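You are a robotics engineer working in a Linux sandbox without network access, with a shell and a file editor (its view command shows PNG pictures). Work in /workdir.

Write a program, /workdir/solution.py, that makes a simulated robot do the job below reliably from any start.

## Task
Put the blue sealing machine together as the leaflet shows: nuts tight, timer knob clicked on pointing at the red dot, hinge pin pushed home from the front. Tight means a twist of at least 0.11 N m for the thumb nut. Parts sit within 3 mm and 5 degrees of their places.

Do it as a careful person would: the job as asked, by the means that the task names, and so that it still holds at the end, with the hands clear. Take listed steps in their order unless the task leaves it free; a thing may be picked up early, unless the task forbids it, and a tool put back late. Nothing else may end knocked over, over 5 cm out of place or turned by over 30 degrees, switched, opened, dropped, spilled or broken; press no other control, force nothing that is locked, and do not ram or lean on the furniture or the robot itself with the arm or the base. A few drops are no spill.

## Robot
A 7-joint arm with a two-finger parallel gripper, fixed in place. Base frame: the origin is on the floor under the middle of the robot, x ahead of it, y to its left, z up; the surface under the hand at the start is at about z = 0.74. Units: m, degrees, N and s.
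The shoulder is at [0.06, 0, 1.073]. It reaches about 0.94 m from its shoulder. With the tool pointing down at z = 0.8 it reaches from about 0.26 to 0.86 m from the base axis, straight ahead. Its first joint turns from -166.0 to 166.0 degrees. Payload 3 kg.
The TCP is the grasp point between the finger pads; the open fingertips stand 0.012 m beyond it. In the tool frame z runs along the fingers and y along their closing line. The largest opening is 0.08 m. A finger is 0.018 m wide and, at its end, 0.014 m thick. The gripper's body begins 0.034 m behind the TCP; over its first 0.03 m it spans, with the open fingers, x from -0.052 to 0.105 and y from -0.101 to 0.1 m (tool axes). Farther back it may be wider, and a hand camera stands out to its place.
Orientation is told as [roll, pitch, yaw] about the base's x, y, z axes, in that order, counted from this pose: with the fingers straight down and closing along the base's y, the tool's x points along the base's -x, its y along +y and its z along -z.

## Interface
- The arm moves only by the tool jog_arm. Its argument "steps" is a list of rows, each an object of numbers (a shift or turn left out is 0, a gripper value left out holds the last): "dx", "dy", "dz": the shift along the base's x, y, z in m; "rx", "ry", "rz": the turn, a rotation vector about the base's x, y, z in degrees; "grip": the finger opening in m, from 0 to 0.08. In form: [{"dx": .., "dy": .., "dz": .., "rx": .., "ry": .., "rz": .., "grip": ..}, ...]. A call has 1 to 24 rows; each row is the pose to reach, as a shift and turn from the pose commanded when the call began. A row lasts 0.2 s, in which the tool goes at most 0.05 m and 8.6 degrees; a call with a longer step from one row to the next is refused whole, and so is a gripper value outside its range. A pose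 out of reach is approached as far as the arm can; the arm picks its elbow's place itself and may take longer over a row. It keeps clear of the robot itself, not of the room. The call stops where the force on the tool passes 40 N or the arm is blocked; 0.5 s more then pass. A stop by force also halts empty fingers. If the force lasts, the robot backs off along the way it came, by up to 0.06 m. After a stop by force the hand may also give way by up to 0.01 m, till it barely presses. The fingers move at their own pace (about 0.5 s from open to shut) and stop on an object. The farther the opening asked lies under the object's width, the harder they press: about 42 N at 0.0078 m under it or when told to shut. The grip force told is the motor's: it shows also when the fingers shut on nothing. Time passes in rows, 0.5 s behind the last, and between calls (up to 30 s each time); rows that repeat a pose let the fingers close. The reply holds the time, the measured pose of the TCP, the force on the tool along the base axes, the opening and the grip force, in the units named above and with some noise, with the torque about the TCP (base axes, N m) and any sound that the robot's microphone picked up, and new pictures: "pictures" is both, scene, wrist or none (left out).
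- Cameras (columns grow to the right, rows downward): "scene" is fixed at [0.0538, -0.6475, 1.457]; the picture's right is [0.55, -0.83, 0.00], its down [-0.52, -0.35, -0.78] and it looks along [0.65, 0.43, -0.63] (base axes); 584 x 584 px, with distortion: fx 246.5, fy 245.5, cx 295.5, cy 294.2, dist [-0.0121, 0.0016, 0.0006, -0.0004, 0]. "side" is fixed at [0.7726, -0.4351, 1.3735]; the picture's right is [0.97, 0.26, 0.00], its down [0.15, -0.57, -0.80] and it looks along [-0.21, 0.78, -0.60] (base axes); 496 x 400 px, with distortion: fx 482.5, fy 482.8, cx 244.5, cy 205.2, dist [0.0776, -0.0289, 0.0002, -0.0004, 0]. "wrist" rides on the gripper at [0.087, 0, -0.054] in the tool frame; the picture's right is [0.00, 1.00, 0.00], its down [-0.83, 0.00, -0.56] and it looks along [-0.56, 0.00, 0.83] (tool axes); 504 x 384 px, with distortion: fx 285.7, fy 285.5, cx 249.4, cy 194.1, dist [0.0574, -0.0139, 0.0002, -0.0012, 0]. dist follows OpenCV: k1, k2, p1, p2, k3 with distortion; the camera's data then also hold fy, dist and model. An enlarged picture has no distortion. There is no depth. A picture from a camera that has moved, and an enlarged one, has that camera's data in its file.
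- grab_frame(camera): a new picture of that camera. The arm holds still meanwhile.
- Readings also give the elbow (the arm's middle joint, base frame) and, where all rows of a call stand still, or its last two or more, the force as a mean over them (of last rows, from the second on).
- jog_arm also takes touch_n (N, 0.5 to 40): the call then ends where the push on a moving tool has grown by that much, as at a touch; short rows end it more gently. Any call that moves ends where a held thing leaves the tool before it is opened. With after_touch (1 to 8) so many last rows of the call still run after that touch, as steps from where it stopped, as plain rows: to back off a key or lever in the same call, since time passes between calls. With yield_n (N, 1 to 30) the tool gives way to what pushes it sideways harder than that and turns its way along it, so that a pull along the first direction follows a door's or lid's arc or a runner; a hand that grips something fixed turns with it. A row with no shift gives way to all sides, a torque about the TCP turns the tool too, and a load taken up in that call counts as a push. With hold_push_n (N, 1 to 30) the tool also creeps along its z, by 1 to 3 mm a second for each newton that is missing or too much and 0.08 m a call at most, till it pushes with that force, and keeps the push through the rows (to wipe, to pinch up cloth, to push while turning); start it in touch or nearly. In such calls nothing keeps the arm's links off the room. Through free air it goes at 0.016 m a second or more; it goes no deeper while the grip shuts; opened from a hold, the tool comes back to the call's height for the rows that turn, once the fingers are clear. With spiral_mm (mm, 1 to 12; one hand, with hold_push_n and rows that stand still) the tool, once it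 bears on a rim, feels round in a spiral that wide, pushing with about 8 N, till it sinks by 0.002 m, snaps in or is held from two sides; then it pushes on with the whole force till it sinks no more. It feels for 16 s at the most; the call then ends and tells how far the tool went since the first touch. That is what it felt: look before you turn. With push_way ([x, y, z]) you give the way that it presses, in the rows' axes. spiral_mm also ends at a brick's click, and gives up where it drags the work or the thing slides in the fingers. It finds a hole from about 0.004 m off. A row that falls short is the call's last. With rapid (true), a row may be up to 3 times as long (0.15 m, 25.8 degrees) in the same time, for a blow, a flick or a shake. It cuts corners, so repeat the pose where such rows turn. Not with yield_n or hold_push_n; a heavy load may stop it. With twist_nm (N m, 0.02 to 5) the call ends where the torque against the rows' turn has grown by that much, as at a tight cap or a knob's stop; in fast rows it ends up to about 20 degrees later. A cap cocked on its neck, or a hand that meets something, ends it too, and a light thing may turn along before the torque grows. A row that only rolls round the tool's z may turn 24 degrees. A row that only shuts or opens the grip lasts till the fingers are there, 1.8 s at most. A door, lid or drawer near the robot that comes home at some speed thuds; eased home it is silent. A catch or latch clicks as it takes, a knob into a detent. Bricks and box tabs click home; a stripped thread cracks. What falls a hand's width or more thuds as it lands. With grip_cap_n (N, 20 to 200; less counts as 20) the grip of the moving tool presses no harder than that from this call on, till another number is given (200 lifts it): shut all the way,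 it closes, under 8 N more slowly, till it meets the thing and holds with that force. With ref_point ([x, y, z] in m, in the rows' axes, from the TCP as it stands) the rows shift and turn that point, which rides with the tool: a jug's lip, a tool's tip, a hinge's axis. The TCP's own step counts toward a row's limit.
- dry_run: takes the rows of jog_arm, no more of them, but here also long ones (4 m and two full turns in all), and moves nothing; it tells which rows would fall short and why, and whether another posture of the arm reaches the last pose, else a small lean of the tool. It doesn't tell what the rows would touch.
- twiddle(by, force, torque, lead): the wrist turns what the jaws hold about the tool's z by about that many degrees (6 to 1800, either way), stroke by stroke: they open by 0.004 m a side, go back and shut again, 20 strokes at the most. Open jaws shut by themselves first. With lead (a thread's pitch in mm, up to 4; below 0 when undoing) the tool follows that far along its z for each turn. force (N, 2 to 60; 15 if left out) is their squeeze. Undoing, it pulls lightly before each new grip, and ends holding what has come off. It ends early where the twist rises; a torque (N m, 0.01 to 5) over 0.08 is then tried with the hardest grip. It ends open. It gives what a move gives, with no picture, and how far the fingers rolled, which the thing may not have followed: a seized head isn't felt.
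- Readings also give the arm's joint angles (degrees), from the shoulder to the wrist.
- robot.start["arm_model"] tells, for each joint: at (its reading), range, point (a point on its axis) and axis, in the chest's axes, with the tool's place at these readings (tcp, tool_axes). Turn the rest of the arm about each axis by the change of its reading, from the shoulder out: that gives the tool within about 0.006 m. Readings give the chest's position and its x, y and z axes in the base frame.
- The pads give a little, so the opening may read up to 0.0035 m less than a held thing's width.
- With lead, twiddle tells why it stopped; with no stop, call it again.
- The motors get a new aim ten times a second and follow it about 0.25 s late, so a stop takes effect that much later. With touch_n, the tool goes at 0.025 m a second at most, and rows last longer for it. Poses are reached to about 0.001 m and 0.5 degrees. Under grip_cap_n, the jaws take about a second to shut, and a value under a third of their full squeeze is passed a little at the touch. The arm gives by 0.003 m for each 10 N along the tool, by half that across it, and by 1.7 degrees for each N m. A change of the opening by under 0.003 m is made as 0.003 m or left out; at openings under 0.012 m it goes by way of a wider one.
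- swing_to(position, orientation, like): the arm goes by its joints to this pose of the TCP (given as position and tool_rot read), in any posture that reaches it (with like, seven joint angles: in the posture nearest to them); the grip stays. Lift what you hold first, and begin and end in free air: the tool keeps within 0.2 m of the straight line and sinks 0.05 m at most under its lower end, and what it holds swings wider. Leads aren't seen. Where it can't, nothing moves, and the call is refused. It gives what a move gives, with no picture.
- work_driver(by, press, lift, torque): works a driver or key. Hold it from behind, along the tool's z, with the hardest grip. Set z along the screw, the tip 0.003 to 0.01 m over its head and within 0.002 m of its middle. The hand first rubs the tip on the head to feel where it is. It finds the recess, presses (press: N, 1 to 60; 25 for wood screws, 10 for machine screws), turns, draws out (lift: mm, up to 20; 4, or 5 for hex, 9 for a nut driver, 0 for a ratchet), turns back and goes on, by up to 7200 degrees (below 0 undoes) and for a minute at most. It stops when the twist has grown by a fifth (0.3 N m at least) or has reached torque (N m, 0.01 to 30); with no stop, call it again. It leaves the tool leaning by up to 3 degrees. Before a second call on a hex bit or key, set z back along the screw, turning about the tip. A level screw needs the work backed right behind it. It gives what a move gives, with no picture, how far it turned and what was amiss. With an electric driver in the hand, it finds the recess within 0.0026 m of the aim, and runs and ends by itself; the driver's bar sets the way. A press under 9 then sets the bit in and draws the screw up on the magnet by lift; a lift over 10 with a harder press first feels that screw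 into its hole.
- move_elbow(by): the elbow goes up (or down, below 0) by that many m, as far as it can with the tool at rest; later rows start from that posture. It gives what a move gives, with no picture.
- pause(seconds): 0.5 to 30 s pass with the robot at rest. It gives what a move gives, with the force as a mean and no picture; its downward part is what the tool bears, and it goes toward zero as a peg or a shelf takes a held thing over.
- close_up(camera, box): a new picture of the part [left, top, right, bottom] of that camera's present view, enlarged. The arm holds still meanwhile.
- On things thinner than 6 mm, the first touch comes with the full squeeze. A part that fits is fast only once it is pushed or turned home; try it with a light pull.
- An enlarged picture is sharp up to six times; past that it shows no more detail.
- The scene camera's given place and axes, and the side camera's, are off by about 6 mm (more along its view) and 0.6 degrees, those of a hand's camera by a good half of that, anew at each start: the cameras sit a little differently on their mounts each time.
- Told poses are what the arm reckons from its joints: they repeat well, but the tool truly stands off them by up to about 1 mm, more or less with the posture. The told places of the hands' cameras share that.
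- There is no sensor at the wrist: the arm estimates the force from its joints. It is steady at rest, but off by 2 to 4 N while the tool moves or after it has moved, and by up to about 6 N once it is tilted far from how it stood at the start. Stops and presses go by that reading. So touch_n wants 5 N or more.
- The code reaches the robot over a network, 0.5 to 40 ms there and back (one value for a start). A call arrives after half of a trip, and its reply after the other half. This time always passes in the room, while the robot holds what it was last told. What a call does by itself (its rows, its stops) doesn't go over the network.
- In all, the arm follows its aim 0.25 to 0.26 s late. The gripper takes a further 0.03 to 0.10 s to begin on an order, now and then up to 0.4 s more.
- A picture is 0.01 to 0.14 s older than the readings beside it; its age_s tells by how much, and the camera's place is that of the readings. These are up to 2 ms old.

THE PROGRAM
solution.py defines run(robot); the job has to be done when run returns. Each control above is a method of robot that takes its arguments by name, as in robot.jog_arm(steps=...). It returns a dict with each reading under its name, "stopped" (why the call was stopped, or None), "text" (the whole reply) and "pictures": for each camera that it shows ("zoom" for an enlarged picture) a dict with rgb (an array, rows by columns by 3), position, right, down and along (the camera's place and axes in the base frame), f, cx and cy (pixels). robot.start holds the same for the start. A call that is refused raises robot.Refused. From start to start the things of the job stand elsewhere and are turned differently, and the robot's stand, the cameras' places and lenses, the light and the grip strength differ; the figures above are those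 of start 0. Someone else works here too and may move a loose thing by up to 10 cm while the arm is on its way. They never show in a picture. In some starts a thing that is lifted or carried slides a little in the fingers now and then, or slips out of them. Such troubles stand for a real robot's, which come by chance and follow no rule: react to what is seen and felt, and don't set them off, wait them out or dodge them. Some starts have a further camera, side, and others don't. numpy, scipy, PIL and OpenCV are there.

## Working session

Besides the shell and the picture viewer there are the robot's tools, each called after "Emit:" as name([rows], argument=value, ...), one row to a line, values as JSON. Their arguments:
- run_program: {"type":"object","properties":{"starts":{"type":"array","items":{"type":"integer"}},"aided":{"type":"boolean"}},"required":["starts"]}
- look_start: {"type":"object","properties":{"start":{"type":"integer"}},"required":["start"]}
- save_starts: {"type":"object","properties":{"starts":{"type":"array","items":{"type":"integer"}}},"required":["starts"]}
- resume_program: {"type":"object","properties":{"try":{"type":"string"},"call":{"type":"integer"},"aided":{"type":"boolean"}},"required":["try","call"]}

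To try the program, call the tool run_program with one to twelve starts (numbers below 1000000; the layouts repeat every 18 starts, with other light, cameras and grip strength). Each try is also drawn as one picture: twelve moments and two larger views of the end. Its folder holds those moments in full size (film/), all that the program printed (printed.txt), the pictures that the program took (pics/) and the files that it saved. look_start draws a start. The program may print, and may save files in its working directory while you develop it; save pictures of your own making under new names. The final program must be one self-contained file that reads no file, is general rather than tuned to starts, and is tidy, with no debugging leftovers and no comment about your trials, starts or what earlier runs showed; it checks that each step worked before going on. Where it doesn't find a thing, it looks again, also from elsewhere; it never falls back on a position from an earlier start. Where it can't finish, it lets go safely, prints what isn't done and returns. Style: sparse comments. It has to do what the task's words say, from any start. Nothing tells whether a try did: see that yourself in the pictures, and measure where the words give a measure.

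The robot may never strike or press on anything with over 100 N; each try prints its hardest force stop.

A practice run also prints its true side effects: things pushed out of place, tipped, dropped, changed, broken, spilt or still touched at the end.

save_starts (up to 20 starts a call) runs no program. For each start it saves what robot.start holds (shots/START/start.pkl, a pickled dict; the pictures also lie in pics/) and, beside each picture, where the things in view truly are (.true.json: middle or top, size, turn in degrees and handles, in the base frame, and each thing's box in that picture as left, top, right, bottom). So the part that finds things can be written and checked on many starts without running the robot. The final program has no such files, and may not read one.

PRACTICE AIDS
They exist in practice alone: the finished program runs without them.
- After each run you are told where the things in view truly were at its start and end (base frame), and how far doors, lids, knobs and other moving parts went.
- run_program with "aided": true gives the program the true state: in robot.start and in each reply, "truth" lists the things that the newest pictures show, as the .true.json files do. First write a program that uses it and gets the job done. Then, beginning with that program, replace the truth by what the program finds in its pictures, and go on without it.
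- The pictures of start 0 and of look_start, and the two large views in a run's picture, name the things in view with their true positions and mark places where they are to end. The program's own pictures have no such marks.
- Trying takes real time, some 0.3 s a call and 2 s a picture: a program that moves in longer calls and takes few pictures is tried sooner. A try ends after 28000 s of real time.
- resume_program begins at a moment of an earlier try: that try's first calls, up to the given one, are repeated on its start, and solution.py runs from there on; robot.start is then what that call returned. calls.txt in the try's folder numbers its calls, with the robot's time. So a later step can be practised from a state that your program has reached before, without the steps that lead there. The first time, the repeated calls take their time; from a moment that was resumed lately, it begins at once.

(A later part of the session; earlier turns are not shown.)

```bash
cd /workdir; ls runs/046_start206; ls runs/046_start206/pics | wc -l; cat runs/046_start206/printed.txt; wc -l runs/046_start206/calls.txt; tail -120 runs/046_start206/calls.txt | cut -c1-200
```

```text
calls.txt
film
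film.png
pics
printed.txt
solution.py
610
Gave up: no pressing arm is to be seen. Not fitted: pressing arm, hinge pin.
941 runs/046_start206/calls.txt
822 1115.7 s jog_arm
823 1115.8 s grab_frame
824 1117.9 s jog_arm
825 1118.0 s grab_frame
826 1121.8 s jog_arm
827 1121.9 s grab_frame
828 1126.3 s jog_arm
829 1126.3 s grab_frame
830 1131.1 s jog_arm
831 1131.2 s grab_frame
832 1134.8 s jog_arm
833 1134.8 s grab_frame
834 1134.9 s close_up
835 1135.9 s jog_arm
836 1139.8 s jog_arm
837 1140.5 s jog_arm
838 1141.4 s jog_arm
839 1146.0 s jog_arm
840 1147.7 s jog_arm
841 1148.6 s jog_arm
842 1150.0 s jog_arm
843 1153.1 s jog_arm
844 1153.1 s grab_frame
845 1156.2 s jog_arm
846 1156.2 s grab_frame
847 1160.2 s jog_arm
848 1160.2 s grab_frame
849 1164.7 s jog_arm
850 1164.7 s grab_frame
851 1169.7 s jog_arm
852 1169.7 s grab_frame
853 1173.3 s jog_arm
854 1173.4 s grab_frame
855 1173.4 s close_up
856 1174.4 s jog_arm
857 1177.9 s jog_arm
858 1178.6 s jog_arm
859 1180.1 s jog_arm
860 1184.7 s jog_arm
861 1186.5 s jog_arm
862 1187.7 s jog_arm
863 1189.0 s jog_arm
864 1192.2 s jog_arm
865 1192.2 s grab_frame
866 1195.6 s jog_arm
867 1195.6 s grab_frame
868 1199.7 s jog_arm
869 1199.7 s grab_frame
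870 1204.4 s jog_arm
871 1204.4 s grab_frame
872 1209.5 s jog_arm
873 1209.6 s grab_frame
874 1213.3 s jog_arm
875 1213.3 s grab_frame
876 1213.4 s close_up
877 1214.4 s jog_arm
878 1218.1 s jog_arm
879 1218.8 s jog_arm
880 1220.3 s jog_arm
881 1226.2 s jog_arm
882 1228.1 s jog_arm
883 1229.9 s jog_arm
884 1231.1 s jog_arm
885 1232.5 s jog_arm
886 1237.9 s jog_arm
887 1240.7 s jog_arm
888 1240.7 s grab_frame
889 1244.1 s jog_arm
890 1244.1 s grab_frame
891 1250.1 s jog_arm
892 1250.1 s grab_frame
893 1255.7 s jog_arm
894 1255.7 s grab_frame
895 1262.7 s jog_arm
896 1266.1 s jog_arm
897 1266.1 s grab_frame
898 1270.4 s jog_arm
899 1270.5 s grab_frame
900 1278.5 s jog_arm
901 1279.2 s jog_arm
902 1279.2 s grab_frame
903 1286.6 s jog_arm
904 1291.1 s jog_arm
905 1291.1 s grab_frame
906 1296.7 s jog_arm
907 1296.7 s grab_frame
908 1302.6 s jog_arm
909 1302.6 s grab_frame
910 1309.8 s jog_arm
911 1314.5 s jog_arm
912 1314.6 s grab_frame
913 1321.0 s jog_arm
914 1321.0 s grab_frame
915 1323.6 s jog_arm
916 1323.7 s grab_frame
917 1327.5 s jog_arm
918 1327.5 s grab_frame
919 1331.5 s jog_arm
920 1331.5 s grab_frame
921 1335.1 s jog_arm
922 1335.2 s grab_frame
923 1340.6 s jog_arm
924 1341.3 s jog_arm
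925 1341.3 s grab_frame
926 1344.8 s jog_arm
927 1344.9 s grab_frame
928 1348.8 s jog_arm
929 1348.8 s grab_frame
930 1351.9 s jog_arm
931 1351.9 s grab_frame
932 1355.1 s jog_arm
933 1355.2 s grab_frame
934 1360.2 s jog_arm
935 1360.2 s grab_frame
936 1364.7 s jog_arm
937 1364.8 s grab_frame
938 1370.9 s jog_arm
939 1370.9 s grab_frame
940 1372.4 s jog_arm
941 1374.0 s jog_arm
```

```bash
cd /workdir; wc -l src/*.py; cat src/g_handle.py
```

```text
   216 src/a_geom.py
   213 src/b_parts.py
   146 src/c_view.py
   203 src/d_find.py
   178 src/e_arm.py
   231 src/f_bench.py
   514 src/g_handle.py
   357 src/h_job.py
  2058 total


# ---------------------------------------------------------------- keeping sight of things

def toppled(thing):
    return abs(roll_of(thing.pose)) > 9 if thing.kind.fold else tilt_of(thing.pose) > 30


class Watcher(Bench):
    """Keeps the record of things true to what the camera shows."""

    def __init__(self, robot):
        super().__init__(robot)
        self.last_seen = {}

    def loose(self, kind):
        return [thing for thing in self.things if thing.kind in kind.forms and not thing.fitted]

    def lose(self, thing, near):
        self.things.remove(thing)
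        self.held, self.last_seen[thing.kind.name] = None, near

    def views_of(self, *points, size=50):
        view = self.arm.look()
        return [view] + [self.arm.zoom(view, point, size) for point in points if view.inside(view.project(point), -15)]

    def refit_base(self, views, doubt=1.5):
        base = self.base
        pivot = pose(*self.arm.hand[:2, 3], base.pose[2, 3], yaw_of(base.pose))
        T, share = locate(views, BASE, base.pose, [doubt, doubt, 1, 0.15, 0.15, doubt / 3], self.bodies(base), pivot)
        if share > 0.45:
            self.move_base(T)
        return share > 0.45

    def move_base(self, T):
        change = T @ inv(self.base.pose)
        for thing in self.things:
            if thing.fitted or thing is self.base:
                thing.pose = change @ thing.pose

    def recover_base(self):
        for height, twist in ((150, 0), (230, 40), (230, -40), (180, 100)):
            self.travel(self.viewpoint(self.base.middle, height, self.arm.bearing(self.base.middle) + twist))
            view = self.arm.look()
            if self.refit_base([view], 5):
                return
            found = detect(view, BASE, [pose(z=self.table + BED)], self.base.middle, 160)
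            if found and found[0].merit > 0.3:
                return self.move_base(found[0].pose)
        raise Trouble("the base is nowhere to be seen")

    def close_view(self, thing, view):
        return self.arm.zoom(view, thing.middle, 70 + thing.kind.size) if thing.kind.size < 80 else view

    def look_at(self, thing, yaw):
        self.travel(self.viewpoint(thing.middle, 110 + max(0.0, thing.kind.size - 170) * 0.6, yaw), grip=80)
        view = self.arm.look()
        self.note_bare_table(view)
        return self.close_view(thing, view)

    def confirm(self, thing, yaw):
        """Checks from above that a thing still lies as noted. Returns the view that shows it."""
        kind = thing.kind
        if apply(inv(self.viewpoint(thing.middle, 110, yaw)), thing.middle)[0] < -25:
            yaw = self.arm.bearing(thing.middle)
        view = self.look_at(thing, yaw)
        lies = [pose(z=thing.pose[2, 3]) @ rotation_of(thing.pose)] if tilt_of(thing.pose) < 3 else []
        found = detect(view, kind, lies, thing.middle, 22, self.bodies(thing), 2)
        self.refit([view], thing, [2, 2, 0.7, 0.3, 0.3, 1])
        best = max([thing] + found, key=lambda guess: guess.merit)
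        note('confirm',kind.name,thing.pose,thing.merit,*[x for f in found[:1] for x in (f.pose,f.merit)])
        thing.pose = best.pose
        if best.merit < (0.35 if thing.studied else 0.45):
            self.lose(thing, thing.middle)
            return None
        for other in self.things:
            beside = other is not thing and gap(other.pose, thing.pose)[0] < 60
            if beside and other.kind.fold == 180 and not other.fitted:
                T, share = locate([view], other.kind, other.pose, [1.5, 1.5, 0.7, 0.3, 0.3, 0.5], self.bodies(other))
                other.pose = T if share > 0.45 else other.pose
        return view

    def study(self, thing):
        """Looks at a stray thing from two sides to learn how it lies. Returns it, if it is truly there."""
        kind, bearing, views, guesses = thing.kind, self.arm.bearing(thing.middle), [], []
        level = apply(thing.pose, kind.shape.points)[:, 2].min()
        level = self.table if level < self.table + 7 or kind in (LEVER, HOLDER) else level
        for twist in (-35, 55):
            views.append(self.look_at(thing, bearing + twist))
            for form in kind.forms:
                for lie in form.lies:
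                    guesses += detect(views[-1], form, [raised(lie, level)], thing.middle, 28, self.bodies(), 3)[:1]
            thing = max(guesses, key=lambda guess: guess.merit, default=None)
            if thing is None or thing.merit < 0.15:
                return None
        rolled = [Thing(thing.kind, kind.rolled(thing.pose, roll)) for roll in kind.rolls]
        for guess in guesses + rolled:
            self.refit(views, guess, [2, 2, 3, 8, 2, 0.7] if kind.size > 80 else [2, 2, 3, 1.5, 1.5, 4])
        thing = max(guesses + rolled, key=lambda guess: guess.merit - 0.08 * (guess in rolled))
        note('study',kind.name,thing.pose,[round(float(g.merit),2) for g in guesses+rolled])
        thing.pose, thing.studied = squared(kind, thing.pose), True
        if not toppled(thing):
            thing.pose = kind.rolled(thing.pose, -roll_of(thing.pose))
        return thing if thing.merit > 0.45 else None

    def outlooks(self, near):
        """Views of ever more of the table, beginning round a point."""
        arm, base = self.arm, self.base
        places = [(near, 170, 0), (near, 270, 0), (near, 200, 100), (near, 200, 175), (near, 200, -80)]
        places = [] if near is None else places
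        places += [(apply(base.pose, [x, 0, -BED]) + 70 * unit(base.middle - arm.shoulder), 210, twist)
                   for x, twist in ((90, 175), (90, 90), (-110, 175), (-110, -80))]
        for point, height, twist in places:
            self.travel(self.viewpoint([*point[:2], self.table], height, arm.bearing(point) + twist), grip=80)
            yield arm.look()
        for (pitch, radius), turn in product(((10, 620), (20, 420)), (-45, -20, 5, 30, 50)):
            yield self.lookout(arm.bearing(base.middle) + turn, pitch, radius)

    def search(self, kind, near):
        """Finds a thing of this kind that isn't where it was, or hasn't been seen yet."""
        levels = (0,) if kind is HOLDER else (0, BED + 2) if kind.size < 80 else (0, RAILS, BED + 2)
        lies = [raised(lie, self.table + level) for level in levels for lie in kind.lies]
        refuted = []
        for view in self.outlooks(near):
            eye = view.pose
            ahead = eye[:3, 3] + eye[:3, 2] * (self.table - eye[2, 3]) / eye[2, 2]
            found = [thing for form in kind.forms for lie in lies
                     for thing in detect(view, form, [lie], ahead, eye[2, 3] - self.table, self.bodies(), 4)
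                     if thing.merit > (0.38 if kind.size < 80 else 0.25) and self.plausible(thing, refuted)]
            for candidate in distinct(found)[:2]:
                note('candidate',kind.name,candidate.pose,candidate.merit)
                thing = self.study(candidate)
                if thing and self.plausible(thing):
                    return self.things.append(thing)
                refuted.append(candidate)

    def plausible(self, thing, refuted=()):
        x, y, z = apply(inv(self.base.pose), thing.middle)
        on_base = -172 < x < 132 and abs(y) < 44
        known = self.all_of(thing.kind) + list(refuted)
        return (on_base == (z > -5) and np.hypot(x, y) < 650
                and all(np.linalg.norm(thing.middle - other.middle) > 12 for other in known))

    def take_stock(self):
        """Looks for what the survey has missed, so that the hand can keep clear of it."""
        on_rails = [thing.middle for kind, level, _ in STOCK if level for thing in self.loose(kind)]
        for kind, level, number in STOCK:
            if len(self.loose(kind)) < number:
                self.search(kind, np.median(on_rails, axis=0) if level and on_rails else None)

    def choose(self, kind):
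        if kind.name in self.last_seen or not self.loose(kind):
            self.search(kind, self.last_seen.pop(kind.name, None))
        if not self.loose(kind):
            raise Missing(f"no {kind.name} is to be seen")
        return min(self.loose(kind), key=lambda thing: (not thing.studied, self.radius(thing.pose)))


# ---------------------------------------------------------------- taking and setting down

LEANS = ([(0, 0)] + [(sign * pitch, 0) for pitch in (6, 12, 17, 22, 27) for sign in (-1, 1)]
         + list(product((-27, -22, -15, 0, 15, 22, 27), (-14, -7, 7, 14))))
TIPPINGS = [pose(pitch=pitch) for pitch in range(-24, 44)] + [pose(roll=roll) for roll in range(-46, 47)]


def tipping_for(in_hand):
    """The lean of the hand, close above the table, that brings what it holds nearest to upright."""
    return max(TIPPINGS, key=lambda T: T[2, :3] @ in_hand[:3, 2])


def gape(thing, aside=0):
    return round(GRIPS[thing.kind].width + (16 if toppled(thing) and thing.kind.fold else 7) + 2 * abs(aside))


def cheapest(options):
    return min(options, key=lambda option: option[0], default=(np.inf, None))


class Handler(Watcher):
    """Takes parts in a hold that suits their seat, and watches them in the fingers."""

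    def __init__(self, robot):
        super().__init__(robot)
        self.misses = []  # hand poses at which a grasp has failed

    def holds(self, thing):
        """Hand poses in the part's frame, with their costs."""
        kind, grip = thing.kind, GRIPS[thing.kind]
        for (cost, x, yaw), (pitch, roll) in product(grip.holds, LEANS):
            if kind.size > 80:
                corner = 9.6 * abs(np.sin(np.radians(pitch))) * (1.0 if kind is COVER else 0.4)
                depth = grip.depth + corner - grip.width / 2 * abs(np.tan(np.radians(roll)))
                hold = pose(x, 0, depth, yaw, pitch, roll) @ pose(z=TIP)
                yield cost + abs(pitch) / 2 + (MAKESHIFT + abs(roll) if roll else 0), hold
                continue
            if not roll or kind is HOLDER:
                hold = pose(roll=1.3 * roll) @ pose(x, 0, grip.depth + 6, yaw, pitch) @ pose(z=TIP - 6)
                yield cost + abs(pitch) / 2 + abs(roll) / 4, hold
            if not kind.fold:
                hold = pose(x, 0, 16.5, yaw + 5, pitch, 0.75 * roll) @ pose(z=TIP - 6)
                yield MAKESHIFT + abs(pitch) / 2 + abs(roll), hold

    def righting_holds(self, thing):
        """Holds on a toppled part: the nearer to upright the hand can then tip it, the better."""
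        if thing.kind.fold:
            spine = pose(*thing.middle) @ rotation_of(thing.pose) @ pose(roll=-roll_of(thing.pose))
            hands = [(abs(x) / 4, spine @ pose(x, 0, 0, yaw, pitch, roll) @ pose(z=TIP - 12)) for x, yaw, pitch, roll
                     in product((0, -22, 22, -60, 60), (0, 180), (0, -15, 15), (0, -9, 9, -18, 18))]
        else:
            yaws = heading(thing.pose[:3, 2]) + np.arange(0, 360, 180 if tilt_of(thing.pose) < 150 else 20)
            hands = [(0, pose(*thing.middle, yaw, pitch) @ pose(z=TIP - 6))
                     for yaw in yaws for pitch in (-24, -12, 0, 15, 30, 43)]
        for cost, hand in hands:
            in_hand = inv(hand) @ thing.pose
            tipped = tipping_for(in_hand)
            strain = (tilt_of(hand) ** 2 + tilt_of(tipped) ** 2) / 300
            yield MAKESHIFT + cost + tilt_of(tipped @ in_hand) + strain, inv(in_hand)

    def unhindered(self, thing, hold):
        """The hold, raised until the fingertips clear what the part lies on."""
        width, T = GRIPS[thing.kind].width, thing.pose @ hold
        limit = 14 if thing is self.held or toppled(thing) and thing.kind.fold else 5
        tips = skin(-9.6, 9.6, width / 2, width / 2 + 18, -TIP, 2 - TIP, 4, 0)
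        overlap = -self.room(T, np.vstack([tips, tips * [1, -1, 1, 1]]), [thing]) - 0.1
        return inv(thing.pose) @ raised(T, np.clip(overlap, 0, limit))

    def awkwardness(self, T):
        if not self.within_reach(T):
            return np.inf
        return abs(self.arm.twist(T) - 30) / 60 + max(0.0, 25 - self.arm.slack(T)) / 6

    def tightness(self, T, thing, aside=0):
        """A cost for the lack of room round the hand, infinite where it doesn't fit."""
        cloud = np.vstack([hand_skin(gape(thing, k)) for k in {0, aside / 2, aside}])
        body, but = cloud[:, 3] > 3, [] if thing.kind is HOLDER else [thing]
        room = self.room(T, cloud[body], but)
        if room < -3 or self.room(raised(T, 0.8), cloud[~body], but) < 0:
            return np.inf
        return max(0.0, 8 - room) / 3 + 6 * max(0.0, -room)

    def fits(self, T, thing):
        return self.within_reach(T) and self.tightness(T, thing) < np.inf

    def effort(self, thing, place, hold, aside=0):
        """The cost of holding a part at a place, and for the pin also at the other end of its travel."""
        total, leeway = 0.0, 3 if thing is self.held else 0
        for back in (leeway, PIN_TRAVEL) if thing.kind in (PIN, HOLDER) else (0,):
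            T = place @ pose(-back, aside) @ hold
            total += self.awkwardness(T)
            total += self.tightness(T, thing, aside) if total < np.inf else 0
        return total

    def best_seat(self, thing, hold, seats):
        hold = inv(squared(PIN, inv(hold))) if thing.kind is HOLDER else hold
        places = [(self.base.pose @ raised(seat, GRIPS[thing.kind].drop), seat) for seat in seats]
        bounds = [self.awkwardness(place @ hold) + tilt_of(seat) for place, seat in places]
        best = np.inf, None
        for k in np.argsort(bounds):
            if bounds[k] < best[0]:
                place, seat = places[k]
                best = cheapest([best, (self.effort(thing, place, hold) + tilt_of(seat), seat)])
        return best

    def misses_at(self, T):
        return sum(np.linalg.norm(T[:3, 3] - M[:3, 3]) < 32 and abs(T[:3, 1] @ M[:3, 1]) > 0.9 for M in self.misses)

    def plan(self, thing, seats=()):
        """The best hold for taking a part to one of its seats or, without seats, for lifting it at all.

        Where room is short the hand stands aside, and the closing fingers sweep the part over.
        """
        holds = [(cost + 30 * self.misses_at(thing.pose @ hold), hold) for cost, hold
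                 in (self.righting_holds if toppled(thing) else self.holds)(thing) if cost < MAKESHIFT or not seats]
        options = [(cost + abs(aside) / 3, hold, aside) for cost, hold in holds
                   for aside in ((0, -12, 12, -24, 24) if thing.kind.fold == 180 else (0,))]
        bounds = [cost + self.awkwardness(thing.pose @ pose(y=aside) @ hold) for cost, hold, aside in options]
        best = 45 if seats else np.inf, None
        for k in np.argsort(bounds):
            if bounds[k] < best[0]:
                cost, hold, aside = options[k]
                hold = self.unhindered(thing, hold)
                cost += self.effort(thing, thing.pose, hold, aside)
                cost += self.best_seat(thing, hold, seats)[0] if seats and cost < best[0] else 0
                best = cheapest([best, (cost, (hold, aside))])
        return best[1]

    def take(self, thing, view, hold, aside):
        arm, kind, width = self.arm, thing.kind, GRIPS[thing.kind].width
        self.travel(raised(thing.pose @ pose(y=aside) @ hold, 38), grip=gape(thing, aside))
        views = self.views_of(apply(thing.pose @ hold, [0, 0, -8]), size=60) + [view]
        sigma = [1.5, 1.5, 1.2, 0.5, 0.5, 1.0 if kind.fold or toppled(thing) else 0.01]
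        T, share = locate(views, kind, thing.pose, sigma, self.bodies(thing))
        if share < 0.35 or locate(views[:-1], kind, T, np.full(6, 0.3), self.bodies(thing))[1] < 0.25:
            self.lose(thing, thing.middle)
            raise Trouble(f"the {kind.name} doesn't show as it should")
        T = T if kind.fold else untwisted(T, thing.pose) if toppled(thing) else T
        thing.pose = T
        target = T @ pose(y=aside) @ self.unhindered(thing, hold)
        grounded = apply(target, self.cloud()[:, :3])[:, 2].min() < self.table + 1
        self.misses.append(target)
        arm.move(raised(target, 20), speed=100)
        if arm.move(raised(target, -4 * grounded), speed=8 if grounded else 20, touch=7, free=False) or grounded:
            if gap(arm.hand, target)[0] > 5:
                raise Trouble(f"the fingers met something beside the {kind.name}")
            arm.move(raised(arm.goal, arm.hand[2, 3] - arm.goal[2, 3] + (0.25 if kind is WIRE else 0.6)), free=False)
        arm.grip(0)
        note('take',kind.name,'hold',hold,aside,'err',inv(target)@arm.hand,arm.opening,arm.reply['finger_force'],'slack',arm.slack(target))
        square = abs(arm.opening + 0.9 - width) < 2.4
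        if not (square or toppled(thing) and arm.opening > 2):
            raise Trouble(f"the fingers didn't close on the {kind.name}")
        self.misses.pop()
        self.held, self.in_hand = thing, inv(arm.hand) @ thing.pose
        if square and kind in (LEVER, COVER) and abs(roll_of(self.in_hand)) < 35:
            self.in_hand = kind.rolled(self.in_hand, -roll_of(self.in_hand))
        self.in_hand[1, 3] -= apply(self.in_hand, kind.middle)[1]
        if kind is HOLDER:
            self.held, thing.kind = Thing(PIN, thing.pose), EMPTY_HOLDER
            self.things.append(self.held)
            self.in_hand = squared(PIN, self.in_hand)
            arm.move(pose(*-PIN_TRAVEL * thing.pose[:3, 0]) @ arm.goal, speed=30, free=False)
            note('drawn',arm.force)

    def still_held(self):
        return self.held is not None and self.arm.opening > 0.4 * GRIPS[self.held.kind].width

    def held_views(self, *marks):
        points = apply(self.in_hand, [(-7, 0, 0), (22, 0, 0)]) if self.held.kind is PIN else [(-8, 0, -8)]
        return self.views_of(*marks, *apply(self.arm.hand, points))

    def refit_held(self, views):
        """Measures how the part sits in the fingers. Returns how far it has slid."""
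        thing, hand = self.held, views[0].hand
        if not self.still_held():
            raise Trouble(f"the {thing.kind.name} has left the fingers")
        spin, fits = 0.5 if thing.kind.fold else 0.01, []
        for sigma in ([0.8, 0.4, 0.6, 1, 1, spin], [4, 0.6, 3, 3, 7, 2 * spin], [9, 1, 5, 5, 16, 4 * spin]):
            fits.append(locate(views, thing.kind, hand @ self.in_hand, sigma, self.bodies(thing), hand @ pose(z=-6)))
            if fits[-1][1] > 0.7:
                break
        T, share = fits[np.argmax([share - 0.1 * k for k, (_, share) in enumerate(fits)])]
        if share < 0.3:
            raise Trouble(f"the {thing.kind.name} can't be made out in the fingers")
        before, self.in_hand = self.in_hand, inv(hand) @ T
        return np.linalg.norm(apply(before - self.in_hand, thing.kind.shape.points), axis=1).max()

    def release(self, rise=45):
        thing = self.held
        thing.pose, self.held = self.arm.hand @ self.in_hand, None
        self.arm.grip(self.arm.opening + 8)
        if rise:
            self.arm.move(raised(self.arm.goal, rise), speed=90, dwell=1)
        return thing

    def free_places(self, length, width, away_from=(0, 0)):
        """Level poses amid so much bare table, within easy reach, the nearest first."""
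        cells = self.cells[::5, ::5].reshape(-1, 2)
        radius = np.linalg.norm(cells - self.arm.shoulder[:2], axis=1)
        apart = np.linalg.norm(cells - away_from[:2], axis=1) > 130 + length / 2
        cells = cells[(radius > 400) & (radius < 700) & apart & self.is_bare(cells)]
        patch = skin(-length / 2, length / 2, -width / 2, width / 2, 3, 3, 8, 0)[::2]
        for cell in sorted(cells, key=lambda c: np.linalg.norm(c - self.arm.hand[:2, 3])):
            for turn in (0, 180, 45, -135, -45, 135, 90, -90):
                T = pose(*cell, self.table, self.arm.bearing(cell) + turn)
                if self.is_bare(apply(T, patch[:, :3])).all() and self.room(T, patch) > 2:
                    yield T

    def putting_poses(self, seats, away_from):
        """Hand poses that set the held part on bare table as near upright as can be, each with
        whether it could then be taken as is wanted."""
        thing, kind, hold = self.held, self.held.kind, inv(self.in_hand)
        tipped, cloud = tipping_for(self.in_hand), hand_skin(gape(thing))
        lean = tipped @ self.in_hand
        lowest = min(apply(lean, kind.shape.points)[:, 2].min(),
                     (apply(tipped, cloud[:, :3])[:, 2] - cloud[:, 3]).min())
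        leans = [kind.lies[0]] if kind is PIN or tilt_of(lean) < (16 if kind.fold else 8) else []
        leans.append(raised(lean, 0.4 - lowest))
        roomy = self.free_places(240, 220) if tilt_of(lean) > 30 and kind.size < 80 else ()
        places = chain(islice(roomy, 100), self.free_places(max(kind.size + 16, 76), 76, away_from))
        for lean, place in product(leans, islice(places, 600)):
            thing.pose = place @ pose(*-apply(lean, kind.middle)[:2]) @ lean
            target = thing.pose @ self.unhindered(thing, hold)
            if self.within_reach(target, 25) and self.tightness(target, thing) < np.inf:
                yield target, lean is leans[0] and (tilt_of(lean) > 8 or self.plan(thing, seats) is not None)

    def set_down(self, seats=(), away_from=(0, 0)):
        arm, thing, chosen = self.arm, self.held, None
        for target, handy in islice(self.putting_poses(seats, away_from), 40):
            chosen = target if handy or chosen is None else chosen
            if handy:
                break
        if chosen is None:
            raise Trouble(f"there is no room to set the {thing.kind.name} down")
        note('set down',chosen,chosen@self.in_hand)
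        self.travel(raised(chosen, 18))
        if arm.move(raised(chosen, 0.5), speed=15, touch=6, free=False):
            arm.move(raised(arm.goal, 0.5), free=False)
        self.release()
        if tilt_of(thing.pose) > 8:
            self.lose(thing, thing.middle)
        else:
            thing.pose = pose(*thing.pose[:2, 3], self.table, yaw_of(thing.pose)) @ thing.kind.lies[0]
            thing.studied = True

    def make_room(self, thing):
        """Shoves a part out of a tight spot, or moves away a loose part that hems it in."""
        way = self.shove_for(thing)
        if way:
            return self.shove(thing, *way)
        others = [other for other in self.things if other.kind in GRIPS and other.kind is not HOLDER
                  and not other.fitted and other is not thing]
        others.sort(key=lambda other: np.linalg.norm(other.middle - thing.middle) - other.kind.size / 3)
        everything, gone = self.things, []
        for other in others[:5]:
            gone.append(other)
            self.things = [staying for staying in everything if staying not in gone]
            freed, self.things = self.plan(thing) or self.shove_for(thing, *gone), everything
            view = freed and self.confirm(other, self.arm.bearing(other.middle))
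            way = view and self.plan(other)
            if way:
                vacancy = copy(other)
                self.take(other, view, *way)
                self.set_down(away_from=thing.middle)
                self.look_at(vacancy, self.arm.bearing(vacancy.middle))
                return
        self.lose(thing, thing.middle)
        raise Trouble(f"the {thing.kind.name} can't be taken as it lies")

    def shove_for(self, thing, *gone):
        """A hand pose with the fingertips behind a long part, and a shift that brings it where it can be taken."""
        place, points = thing.pose, apply(thing.pose, thing.kind.shape.points)
        cloud, yaw = np.c_[points, np.zeros(len(points))], heading(place[:3, 0])
        vacated = np.vstack([points] + [apply(other.pose, other.kind.shape.points) for other in gone])[:, :2]
        for length, turn in product((50, 90, 130, 180) if thing.kind.size > 80 else (), (90, -90, 0, 180)):
            way = pose(yaw=yaw + turn)[:3, 0]
            behind = ((thing.middle - points) @ way).max() + (13 if turn % 180 else gape(thing) / 2 + 18)
            (x, y, _), shift = thing.middle - behind * way, length * way
            swept = np.vstack([points + shift / 2, points + shift])[:, :2]
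            if (self.is_bare(swept) | (cdist(swept, vacated).min(1) < 22)).mean() < 0.93:
                continue
            if min(self.room(pose(*shift * s), cloud, [thing]) for s in (0.25, 0.5, 0.75, 1)) < -3:
                continue
            starts = [pose(x, y, self.table + 0.3 + abs(pitch) / 6, yaw + side, pitch) @ pose(z=TIP)
                      for pitch in (0, 12, -12, 20, -20) for side in (90, -90)]
            starts = [T for T in starts if not self.misses_at(T)
                      and all(self.fits(pose(*shift * s) @ T, thing) for s in (0, 0.3, 0.6, 1))]
            thing.pose = pose(*shift) @ place
            freed, thing.pose = starts and self.plan(thing), place
            if freed:
                return starts[0], shift

    def shove(self, thing, start, shift):
        arm = self.arm
        self.misses.append(start)
        self.lose(thing, thing.middle + shift)
        self.travel(raised(start, 20), grip=gape(thing))
        arm.move(raised(start, -4), speed=8, touch=7, free=False)
        if gap(arm.hand, start)[0] < 3:
            skimming = raised(arm.goal, arm.hand[2, 3] - arm.goal[2, 3] + 0.5)
            arm.move(skimming, free=False)
            self.slide(pose(*shift) @ skimming)
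        note('shove',start,shift,arm.hand,arm.force)

    def slide(self, target):
        """Goes gently toward a pose, until it is reached or a touch repeats at the same place."""
        for _ in range(5):
            before = self.arm.hand
            if not self.arm.move(target, speed=10, touch=6, free=False) or gap(before, self.arm.hand)[0] < 0.8:
                break
            note('touch',self.arm.hand,self.arm.force)

    def turn_over(self):
        """Swings the upturned cover, held by one end, past the vertical, and lays it down over its other end."""
        arm, thing = self.arm, self.held
        arc = [pose(-75, 0, 2 + 14 * s, pitch=80 * s - 80) @ pose(149, pitch=180 - 140 * s)
               for s in np.linspace(0, 1, 13)]
        for place in self.free_places(210, 80):
            way = [place @ T for T in [pose(-50, 0, 200), raised(arc[0], 50)] + arc]
            clear = (self.within_reach(T, 25) and self.tightness(T, thing) < 3 for T in way)
            if abs(arm.twist(place)) < 100 and all(clear):
                note('turn over',place)
                self.travel(way[0])
                arm.move(*way[1:3], speed=60, free=False)
                arm.grip(GRIPS[UPTURNED].width - 4)
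                with suppress(Trouble):
                    arm.move(*way[3:], speed=50, free=False)
                arm.grip(60)
                return self.lose(thing, place[:3, 3])
        raise Trouble(f"there is no room to turn the {thing.kind.name} over")

    def fetch(self, kind, seats):
        """Ends with a part of this kind in the fingers, and returns the seat that suits the hold."""
        for _ in range(9):
            if self.held and self.held.kind is kind and tilt_of(self.in_hand) < 32:
                cost, seat = self.best_seat(self.held, inv(self.in_hand), seats)
                if cost < np.inf:
                    return seat
            if self.held:
                self.set_down(seats)
            thing = self.choose(HOLDER if kind is PIN and not self.all_of(EMPTY_HOLDER) else kind)
            direct = self.plan(thing, seats)
            view = self.confirm(thing, yaw_of(thing.pose @ direct[0]) if direct else self.arm.bearing(thing.middle))
            if view is None:
                continue
            direct = self.plan(thing, seats)
            way = direct or self.plan(thing)
            if not way:
                self.make_room(thing)
                continue
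            self.take(thing, view, *way)
            if thing.kind is UPTURNED:
                self.turn_over()
            elif not direct:
                self.set_down(seats)
        raise Trouble(f"no hold on the {kind.name} suits its seat")
```

View /workdir/runs/046_start206/film.png

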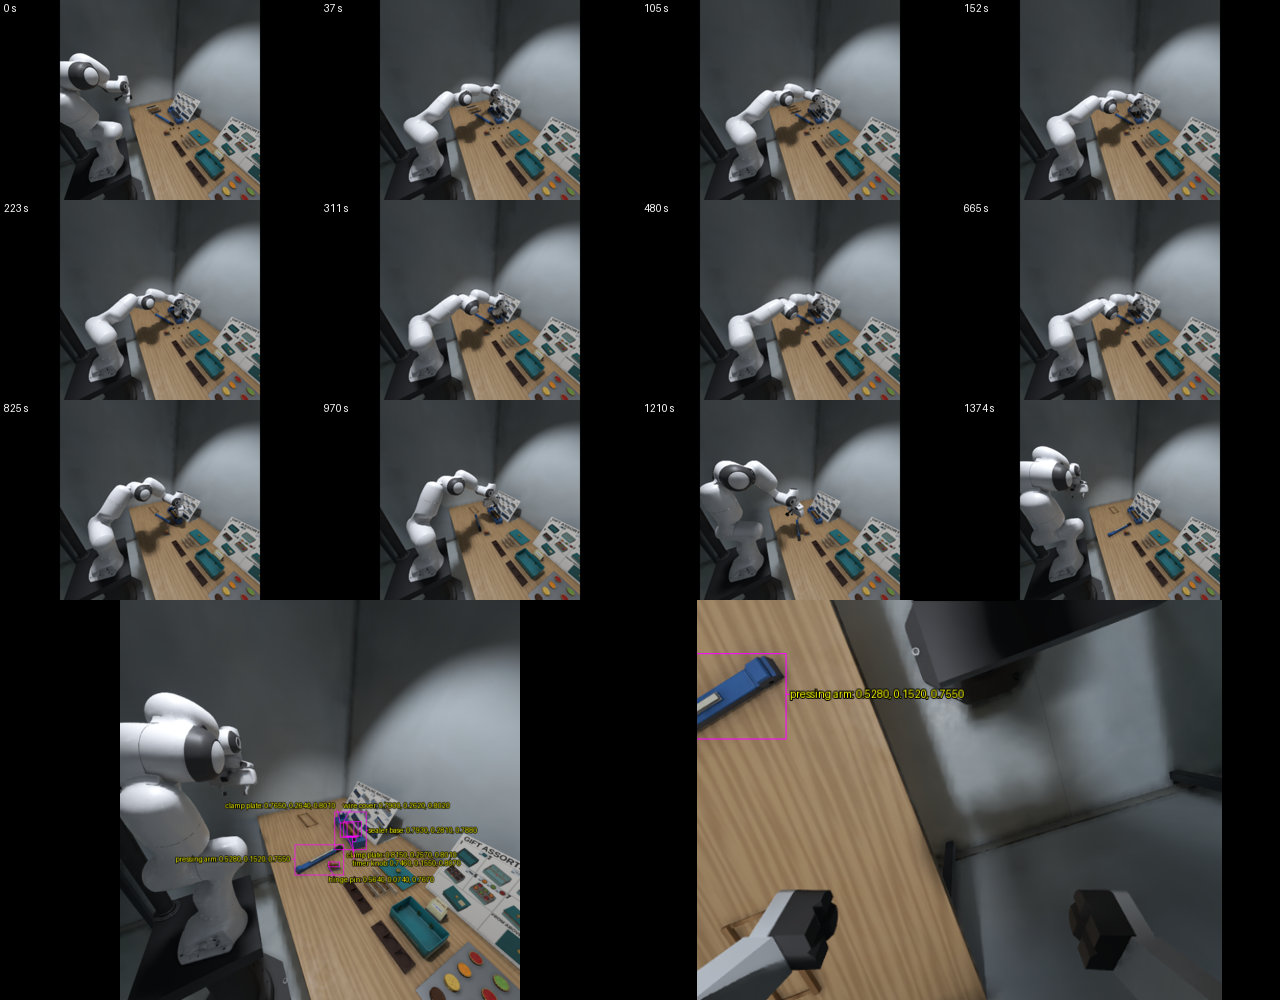

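```bash
cd /workdir; cat dev/show.py; cat dev/lib.py; cat dev/replay.py; cat dev/mk.sh; cat dev/resm.sh; cat dev/lg.sh; ls runs/046_start206/pics | grep png | tr '\n' ' ' | tail -c 2500
```

```text
# show.py RUN s:c s:c ... -> pics/m.png of the overlays (tiles)
import cv2,numpy as np,sys,glob,os
if os.path.exists('/workdir/pics/m.png'): os.remove('/workdir/pics/m.png')
T=[]
for a in sys.argv[2:]:
    s,c,*k=a.split(':')
    im=cv2.imread(sorted(glob.glob(f'/workdir/runs/{sys.argv[1]}_start{s}/v{int(c):04d}_{k[0] if k else ""}*.jpg'))[-1])
    t=[im[:,i:i+504] for i in range(0,im.shape[1],504)]
    T+=[t[int(i)] for i in k[1]] if len(k)>1 else t
n=3 if len(T)!=4 and len(T)>2 else min(2,len(T))
T+=[0*T[0]]*(-len(T)%n)
cv2.imwrite('/workdir/pics/m.png',np.vstack([np.hstack(T[i:i+n]) for i in range(0,len(T),n)]))
import pickle, sys, glob, time
for f in sorted(glob.glob('/workdir/src/[a-y]*.py')): exec(compile(open(f).read(),f,'exec'))
np.set_printoptions(precision=2,suppress=True,linewidth=170)
def draw(v,items,sc=1,gain=1):
    im=cv2.resize(v.rgb[:,:,::-1].copy(),None,fx=sc,fy=sc,interpolation=cv2.INTER_CUBIC)
    if gain!=1: im=(255*(im/255.)**(1/gain)).astype(np.uint8)
    for it in items:
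        _,px,_,_=v.edges_of(*it)
        for p in px:
            q=(p+0.5)*sc-0.5; im[int(round(q[1])),int(round(q[0]))]=(0,255,0)
    return im
def mont(ims,cols,fn='/workdir/pics/m.png'):
    h=max(i.shape[0] for i in ims); w=max(i.shape[1] for i in ims)
    W=np.zeros((h*((len(ims)+cols-1)//cols),w*cols,3),np.uint8)
    for k,i in enumerate(ims): W[k//cols*h:k//cols*h+i.shape[0],k%cols*w:k%cols*w+i.shape[1]]=i
    cv2.imwrite(fn,W)
TRUE={'sealer base':(BASE,pose(19.5,0,9.8)),'insulating bar':(BAR,pose(z=-2.5)),'heating wire':(WIRE,pose(z=-1)),'wire cover':(COVER,pose(z=-4.4)),'clamp plate':(PLATE,pose(z=-1.5)),
 'thumb nut':(NUT,pose(z=-7.5)),'timer knob':(KNOB,pose(z=-8.5)),'pressing arm':(LEVER,pose(-136.5,0,5)),'pin block':(HOLDER,pose(0,0,6,90)@pose(-15.5)),'sealer leaflet':(LEAFLET,pose(0,-93,-133))}
def true_pose(t): return pose(*np.array(t['centre'])*1000,t['yaw'])@TRUE[t['name']][1]
import json
def load(run,cam,opening=80):
    out=[]
    for f in sorted(glob.glob(f'/workdir/runs/{run}/pics/*.png')):
        if 'scene' in f or 'side' in f: continue
        out.append(f)
    return out
def view_of(f,cam,H=None,opening=80):
    p=json.load(open(f[:-4]+'.json')); p['rgb']=cv2.imread(f)[:,:,::-1]
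    v=View(p,cam)
    if H is not None: v=View(p,cam,H,opening)
    return v
# usage: exec after setting RUN; gives job_at(call), view_at(call)
import os,glob,pickle
R=f'/workdir/runs/{RUN}'; os.makedirs('/tmp/w',exist_ok=True); os.chdir('/tmp/w')
exec(open('/workdir/dev/lib.py').read()); exec(open('/workdir/dev/wrap.py').read()); _LOG=sys.stdout
class Fake:
    Refused=type('Refused',(Exception,),{})
    def __init__(s):
        f=open(R+'/replies.pkl','rb'); s.start=pickle.load(f); s.L=[]
        P=[p for p in sorted(glob.glob(R+'/pics/*.png'),key=lambda p:int(p.split('/')[-1].split('_')[0])) if not p.split('/')[-1].startswith('000_')]
        try:
            while True: s.L.append(pickle.load(f))
        except EOFError: pass
        W=[p for e in s.L for p in e[2]['pictures'].values()]
        for p,fn in zip(W,P[-len(W):]): p['file']=fn
        s.off=min([int(f[-7:-3]) for f in glob.glob(R+'/ck*')]) if 'arm_model' not in s.start or 'b64decode' in open(R+'/solution.py').read() else 0; s.i=0
    def get(s,i):
        n,k,r=s.L[i]
        for p in r['pictures'].values(): p['rgb']=cv2.imread(p['file'])[:,:,::-1]
        return n,k,r
    def __getattr__(s,name):
        def call(**k):
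            n,_,r=s.get(s.i); s.i+=1; assert n==name,('diverged',s.i+s.off,n,name); return r
        return call
fake=Fake()
def job_at(c):
    c=max(k for k in [int(f[-7:-3]) for f in glob.glob(R+'/ck*')] if k<=c)
    fake.i=c-fake.off; _N[0]=c; return restore(open(R+'/ck%04d.gz'%c,'rb').read(),_Robot(fake))
def view_at(job,c):
    n,k,r=fake.get(c-1-fake.off); a=job.arm
    o=next(e[2]['grip_width'] for e in fake.L[c-1-fake.off::-1] if 'grip_width' in e[2])*1000
    return View(list(r['pictures'].values())[0],a.camera,a.from_lens@pose(*a.pads),o)
#!/bin/bash
cd /workdir; cat src/*.py $1 dev/wrap.py > solution.py; python dev/names.py
#!/bin/bash
# resm.sh RUN:CALL:NSTEPS ... [extra.py]: one build that goes on from whichever checkpoint matches the arm's time
cd /workdir; python - "$@" <<'P' > /tmp/res.py
import base64,sys
items=[a.split(':') for a in sys.argv[1:] if ':' in a]
print('_CK=',[(int(c),int(n),base64.b64encode(open(f'runs/{r}/ck{int(c):04d}.gz','rb').read())) for r,c,n in items])
print('''def run(robot):
    import base64
    js=[(c,n,restore(base64.b64decode(d), robot)) for c,n,d in _CK]
    c,n,j=min(js,key=lambda x: np.linalg.norm(np.subtract(x[2].arm.reply['position'],robot.start['position']))+1e-6*abs(x[2].arm.reply['t']-robot.start['t']))
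    _N[0]=c; _SKIP[0]=max(0,len(j.steps)-n); j.steps=j.steps[:n]; j.assemble(); j.withdraw()''')
for a in sys.argv[1:]:
    if ':' not in a: print(open(a).read())
P
dev/mk.sh /tmp/res.py
#!/bin/bash
grep '^\[' /workdir/runs/$1_start$2/log.txt | grep -v '\]    \|STEP\|press <\|lined' | cut -c1-${3:-150}
m.png 328_wrist.png 329_zoom.png 330_zoom.png 332_wrist.png 333_zoom.png 334_zoom.png 338_wrist.png 339_zoom.png 341_wrist.png 342_zoom.png 344_wrist.png 345_zoom.png 364_wrist.png 365_zoom.png 383_wrist.png 384_zoom.png 402_wrist.png 403_zoom.png 413_wrist.png 414_zoom.png 424_wrist.png 425_zoom.png 427_wrist.png 428_zoom.png 431_wrist.png 432_zoom.png 437_wrist.png 438_zoom.png 439_zoom.png 441_wrist.png 442_zoom.png 443_zoom.png 448_wrist.png 449_zoom.png 451_wrist.png 452_zoom.png 479_wrist.png 480_zoom.png 506_wrist.png 507_zoom.png 534_wrist.png 535_zoom.png 553_wrist.png 554_zoom.png 576_wrist.png 577_zoom.png 589_wrist.png 590_zoom.png 592_wrist.png 593_zoom.png 595_wrist.png 596_zoom.png 601_wrist.png 602_zoom.png 603_zoom.png 605_wrist.png 606_zoom.png 607_zoom.png 610_wrist.png 611_zoom.png 613_wrist.png 614_zoom.png 632_wrist.png 633_zoom.png 651_wrist.png 652_zoom.png 669_wrist.png 670_zoom.png 695_wrist.png 696_zoom.png 708_wrist.png 709_zoom.png 711_wrist.png 712_zoom.png 714_wrist.png 715_zoom.png 717_wrist.png 718_zoom.png 724_wrist.png 725_zoom.png 726_zoom.png 728_wrist.png 729_zoom.png 730_zoom.png 733_wrist.png 734_zoom.png 751_wrist.png 752_zoom.png 754_wrist.png 756_wrist.png 757_zoom.png 760_wrist.png 762_wrist.png 764_wrist.png 767_wrist.png 769_wrist.png 770_zoom.png 779_wrist.png 781_wrist.png 783_wrist.png 785_wrist.png 787_wrist.png 788_zoom.png 798_wrist.png 800_wrist.png 802_wrist.png 804_wrist.png 807_wrist.png 809_wrist.png 812_wrist.png 816_wrist.png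 818_wrist.png 820_wrist.png 823_wrist.png 825_wrist.png 827_wrist.png 829_wrist.png 831_wrist.png 833_wrist.png 837_wrist.png 839_wrist.png 841_wrist.png 843_wrist.png 845_wrist.png 847_wrist.png 849_wrist.png 852_wrist.png 855_wrist.png 857_wrist.png 859_wrist.png 861_wrist.png 865_wrist.png 867_wrist.png 869_wrist.png 871_wrist.png 873_wrist.png 875_wrist.png 878_wrist.png 880_wrist.png 882_wrist.png 884_wrist.png 886_wrist.png 888_wrist.png 889_zoom.png 900_wrist.png 902_wrist.png 904_wrist.png 906_wrist.png 908_wrist.png 910_wrist.png 911_zoom.png 921_wrist.png 923_wrist.png 925_wrist.png 927_wrist.png 930_wrist.png 932_wrist.png 933_zoom.png 945_wrist.png 947_wrist.png 949_wrist.png 951_wrist.png 954_wrist.png 956_wrist.png 960_wrist.png 963_wrist.png 965_wrist.png 967_wrist.png 970_wrist.png 972_wrist.png 974_wrist.png 976_wrist.png 978_wrist.png 980_wrist.png 983_wrist.png 985_wrist.png 988_wrist.png 990_wrist.png 992_wrist.png 994_wrist.png 996_wrist.png 998_wrist.png 
```

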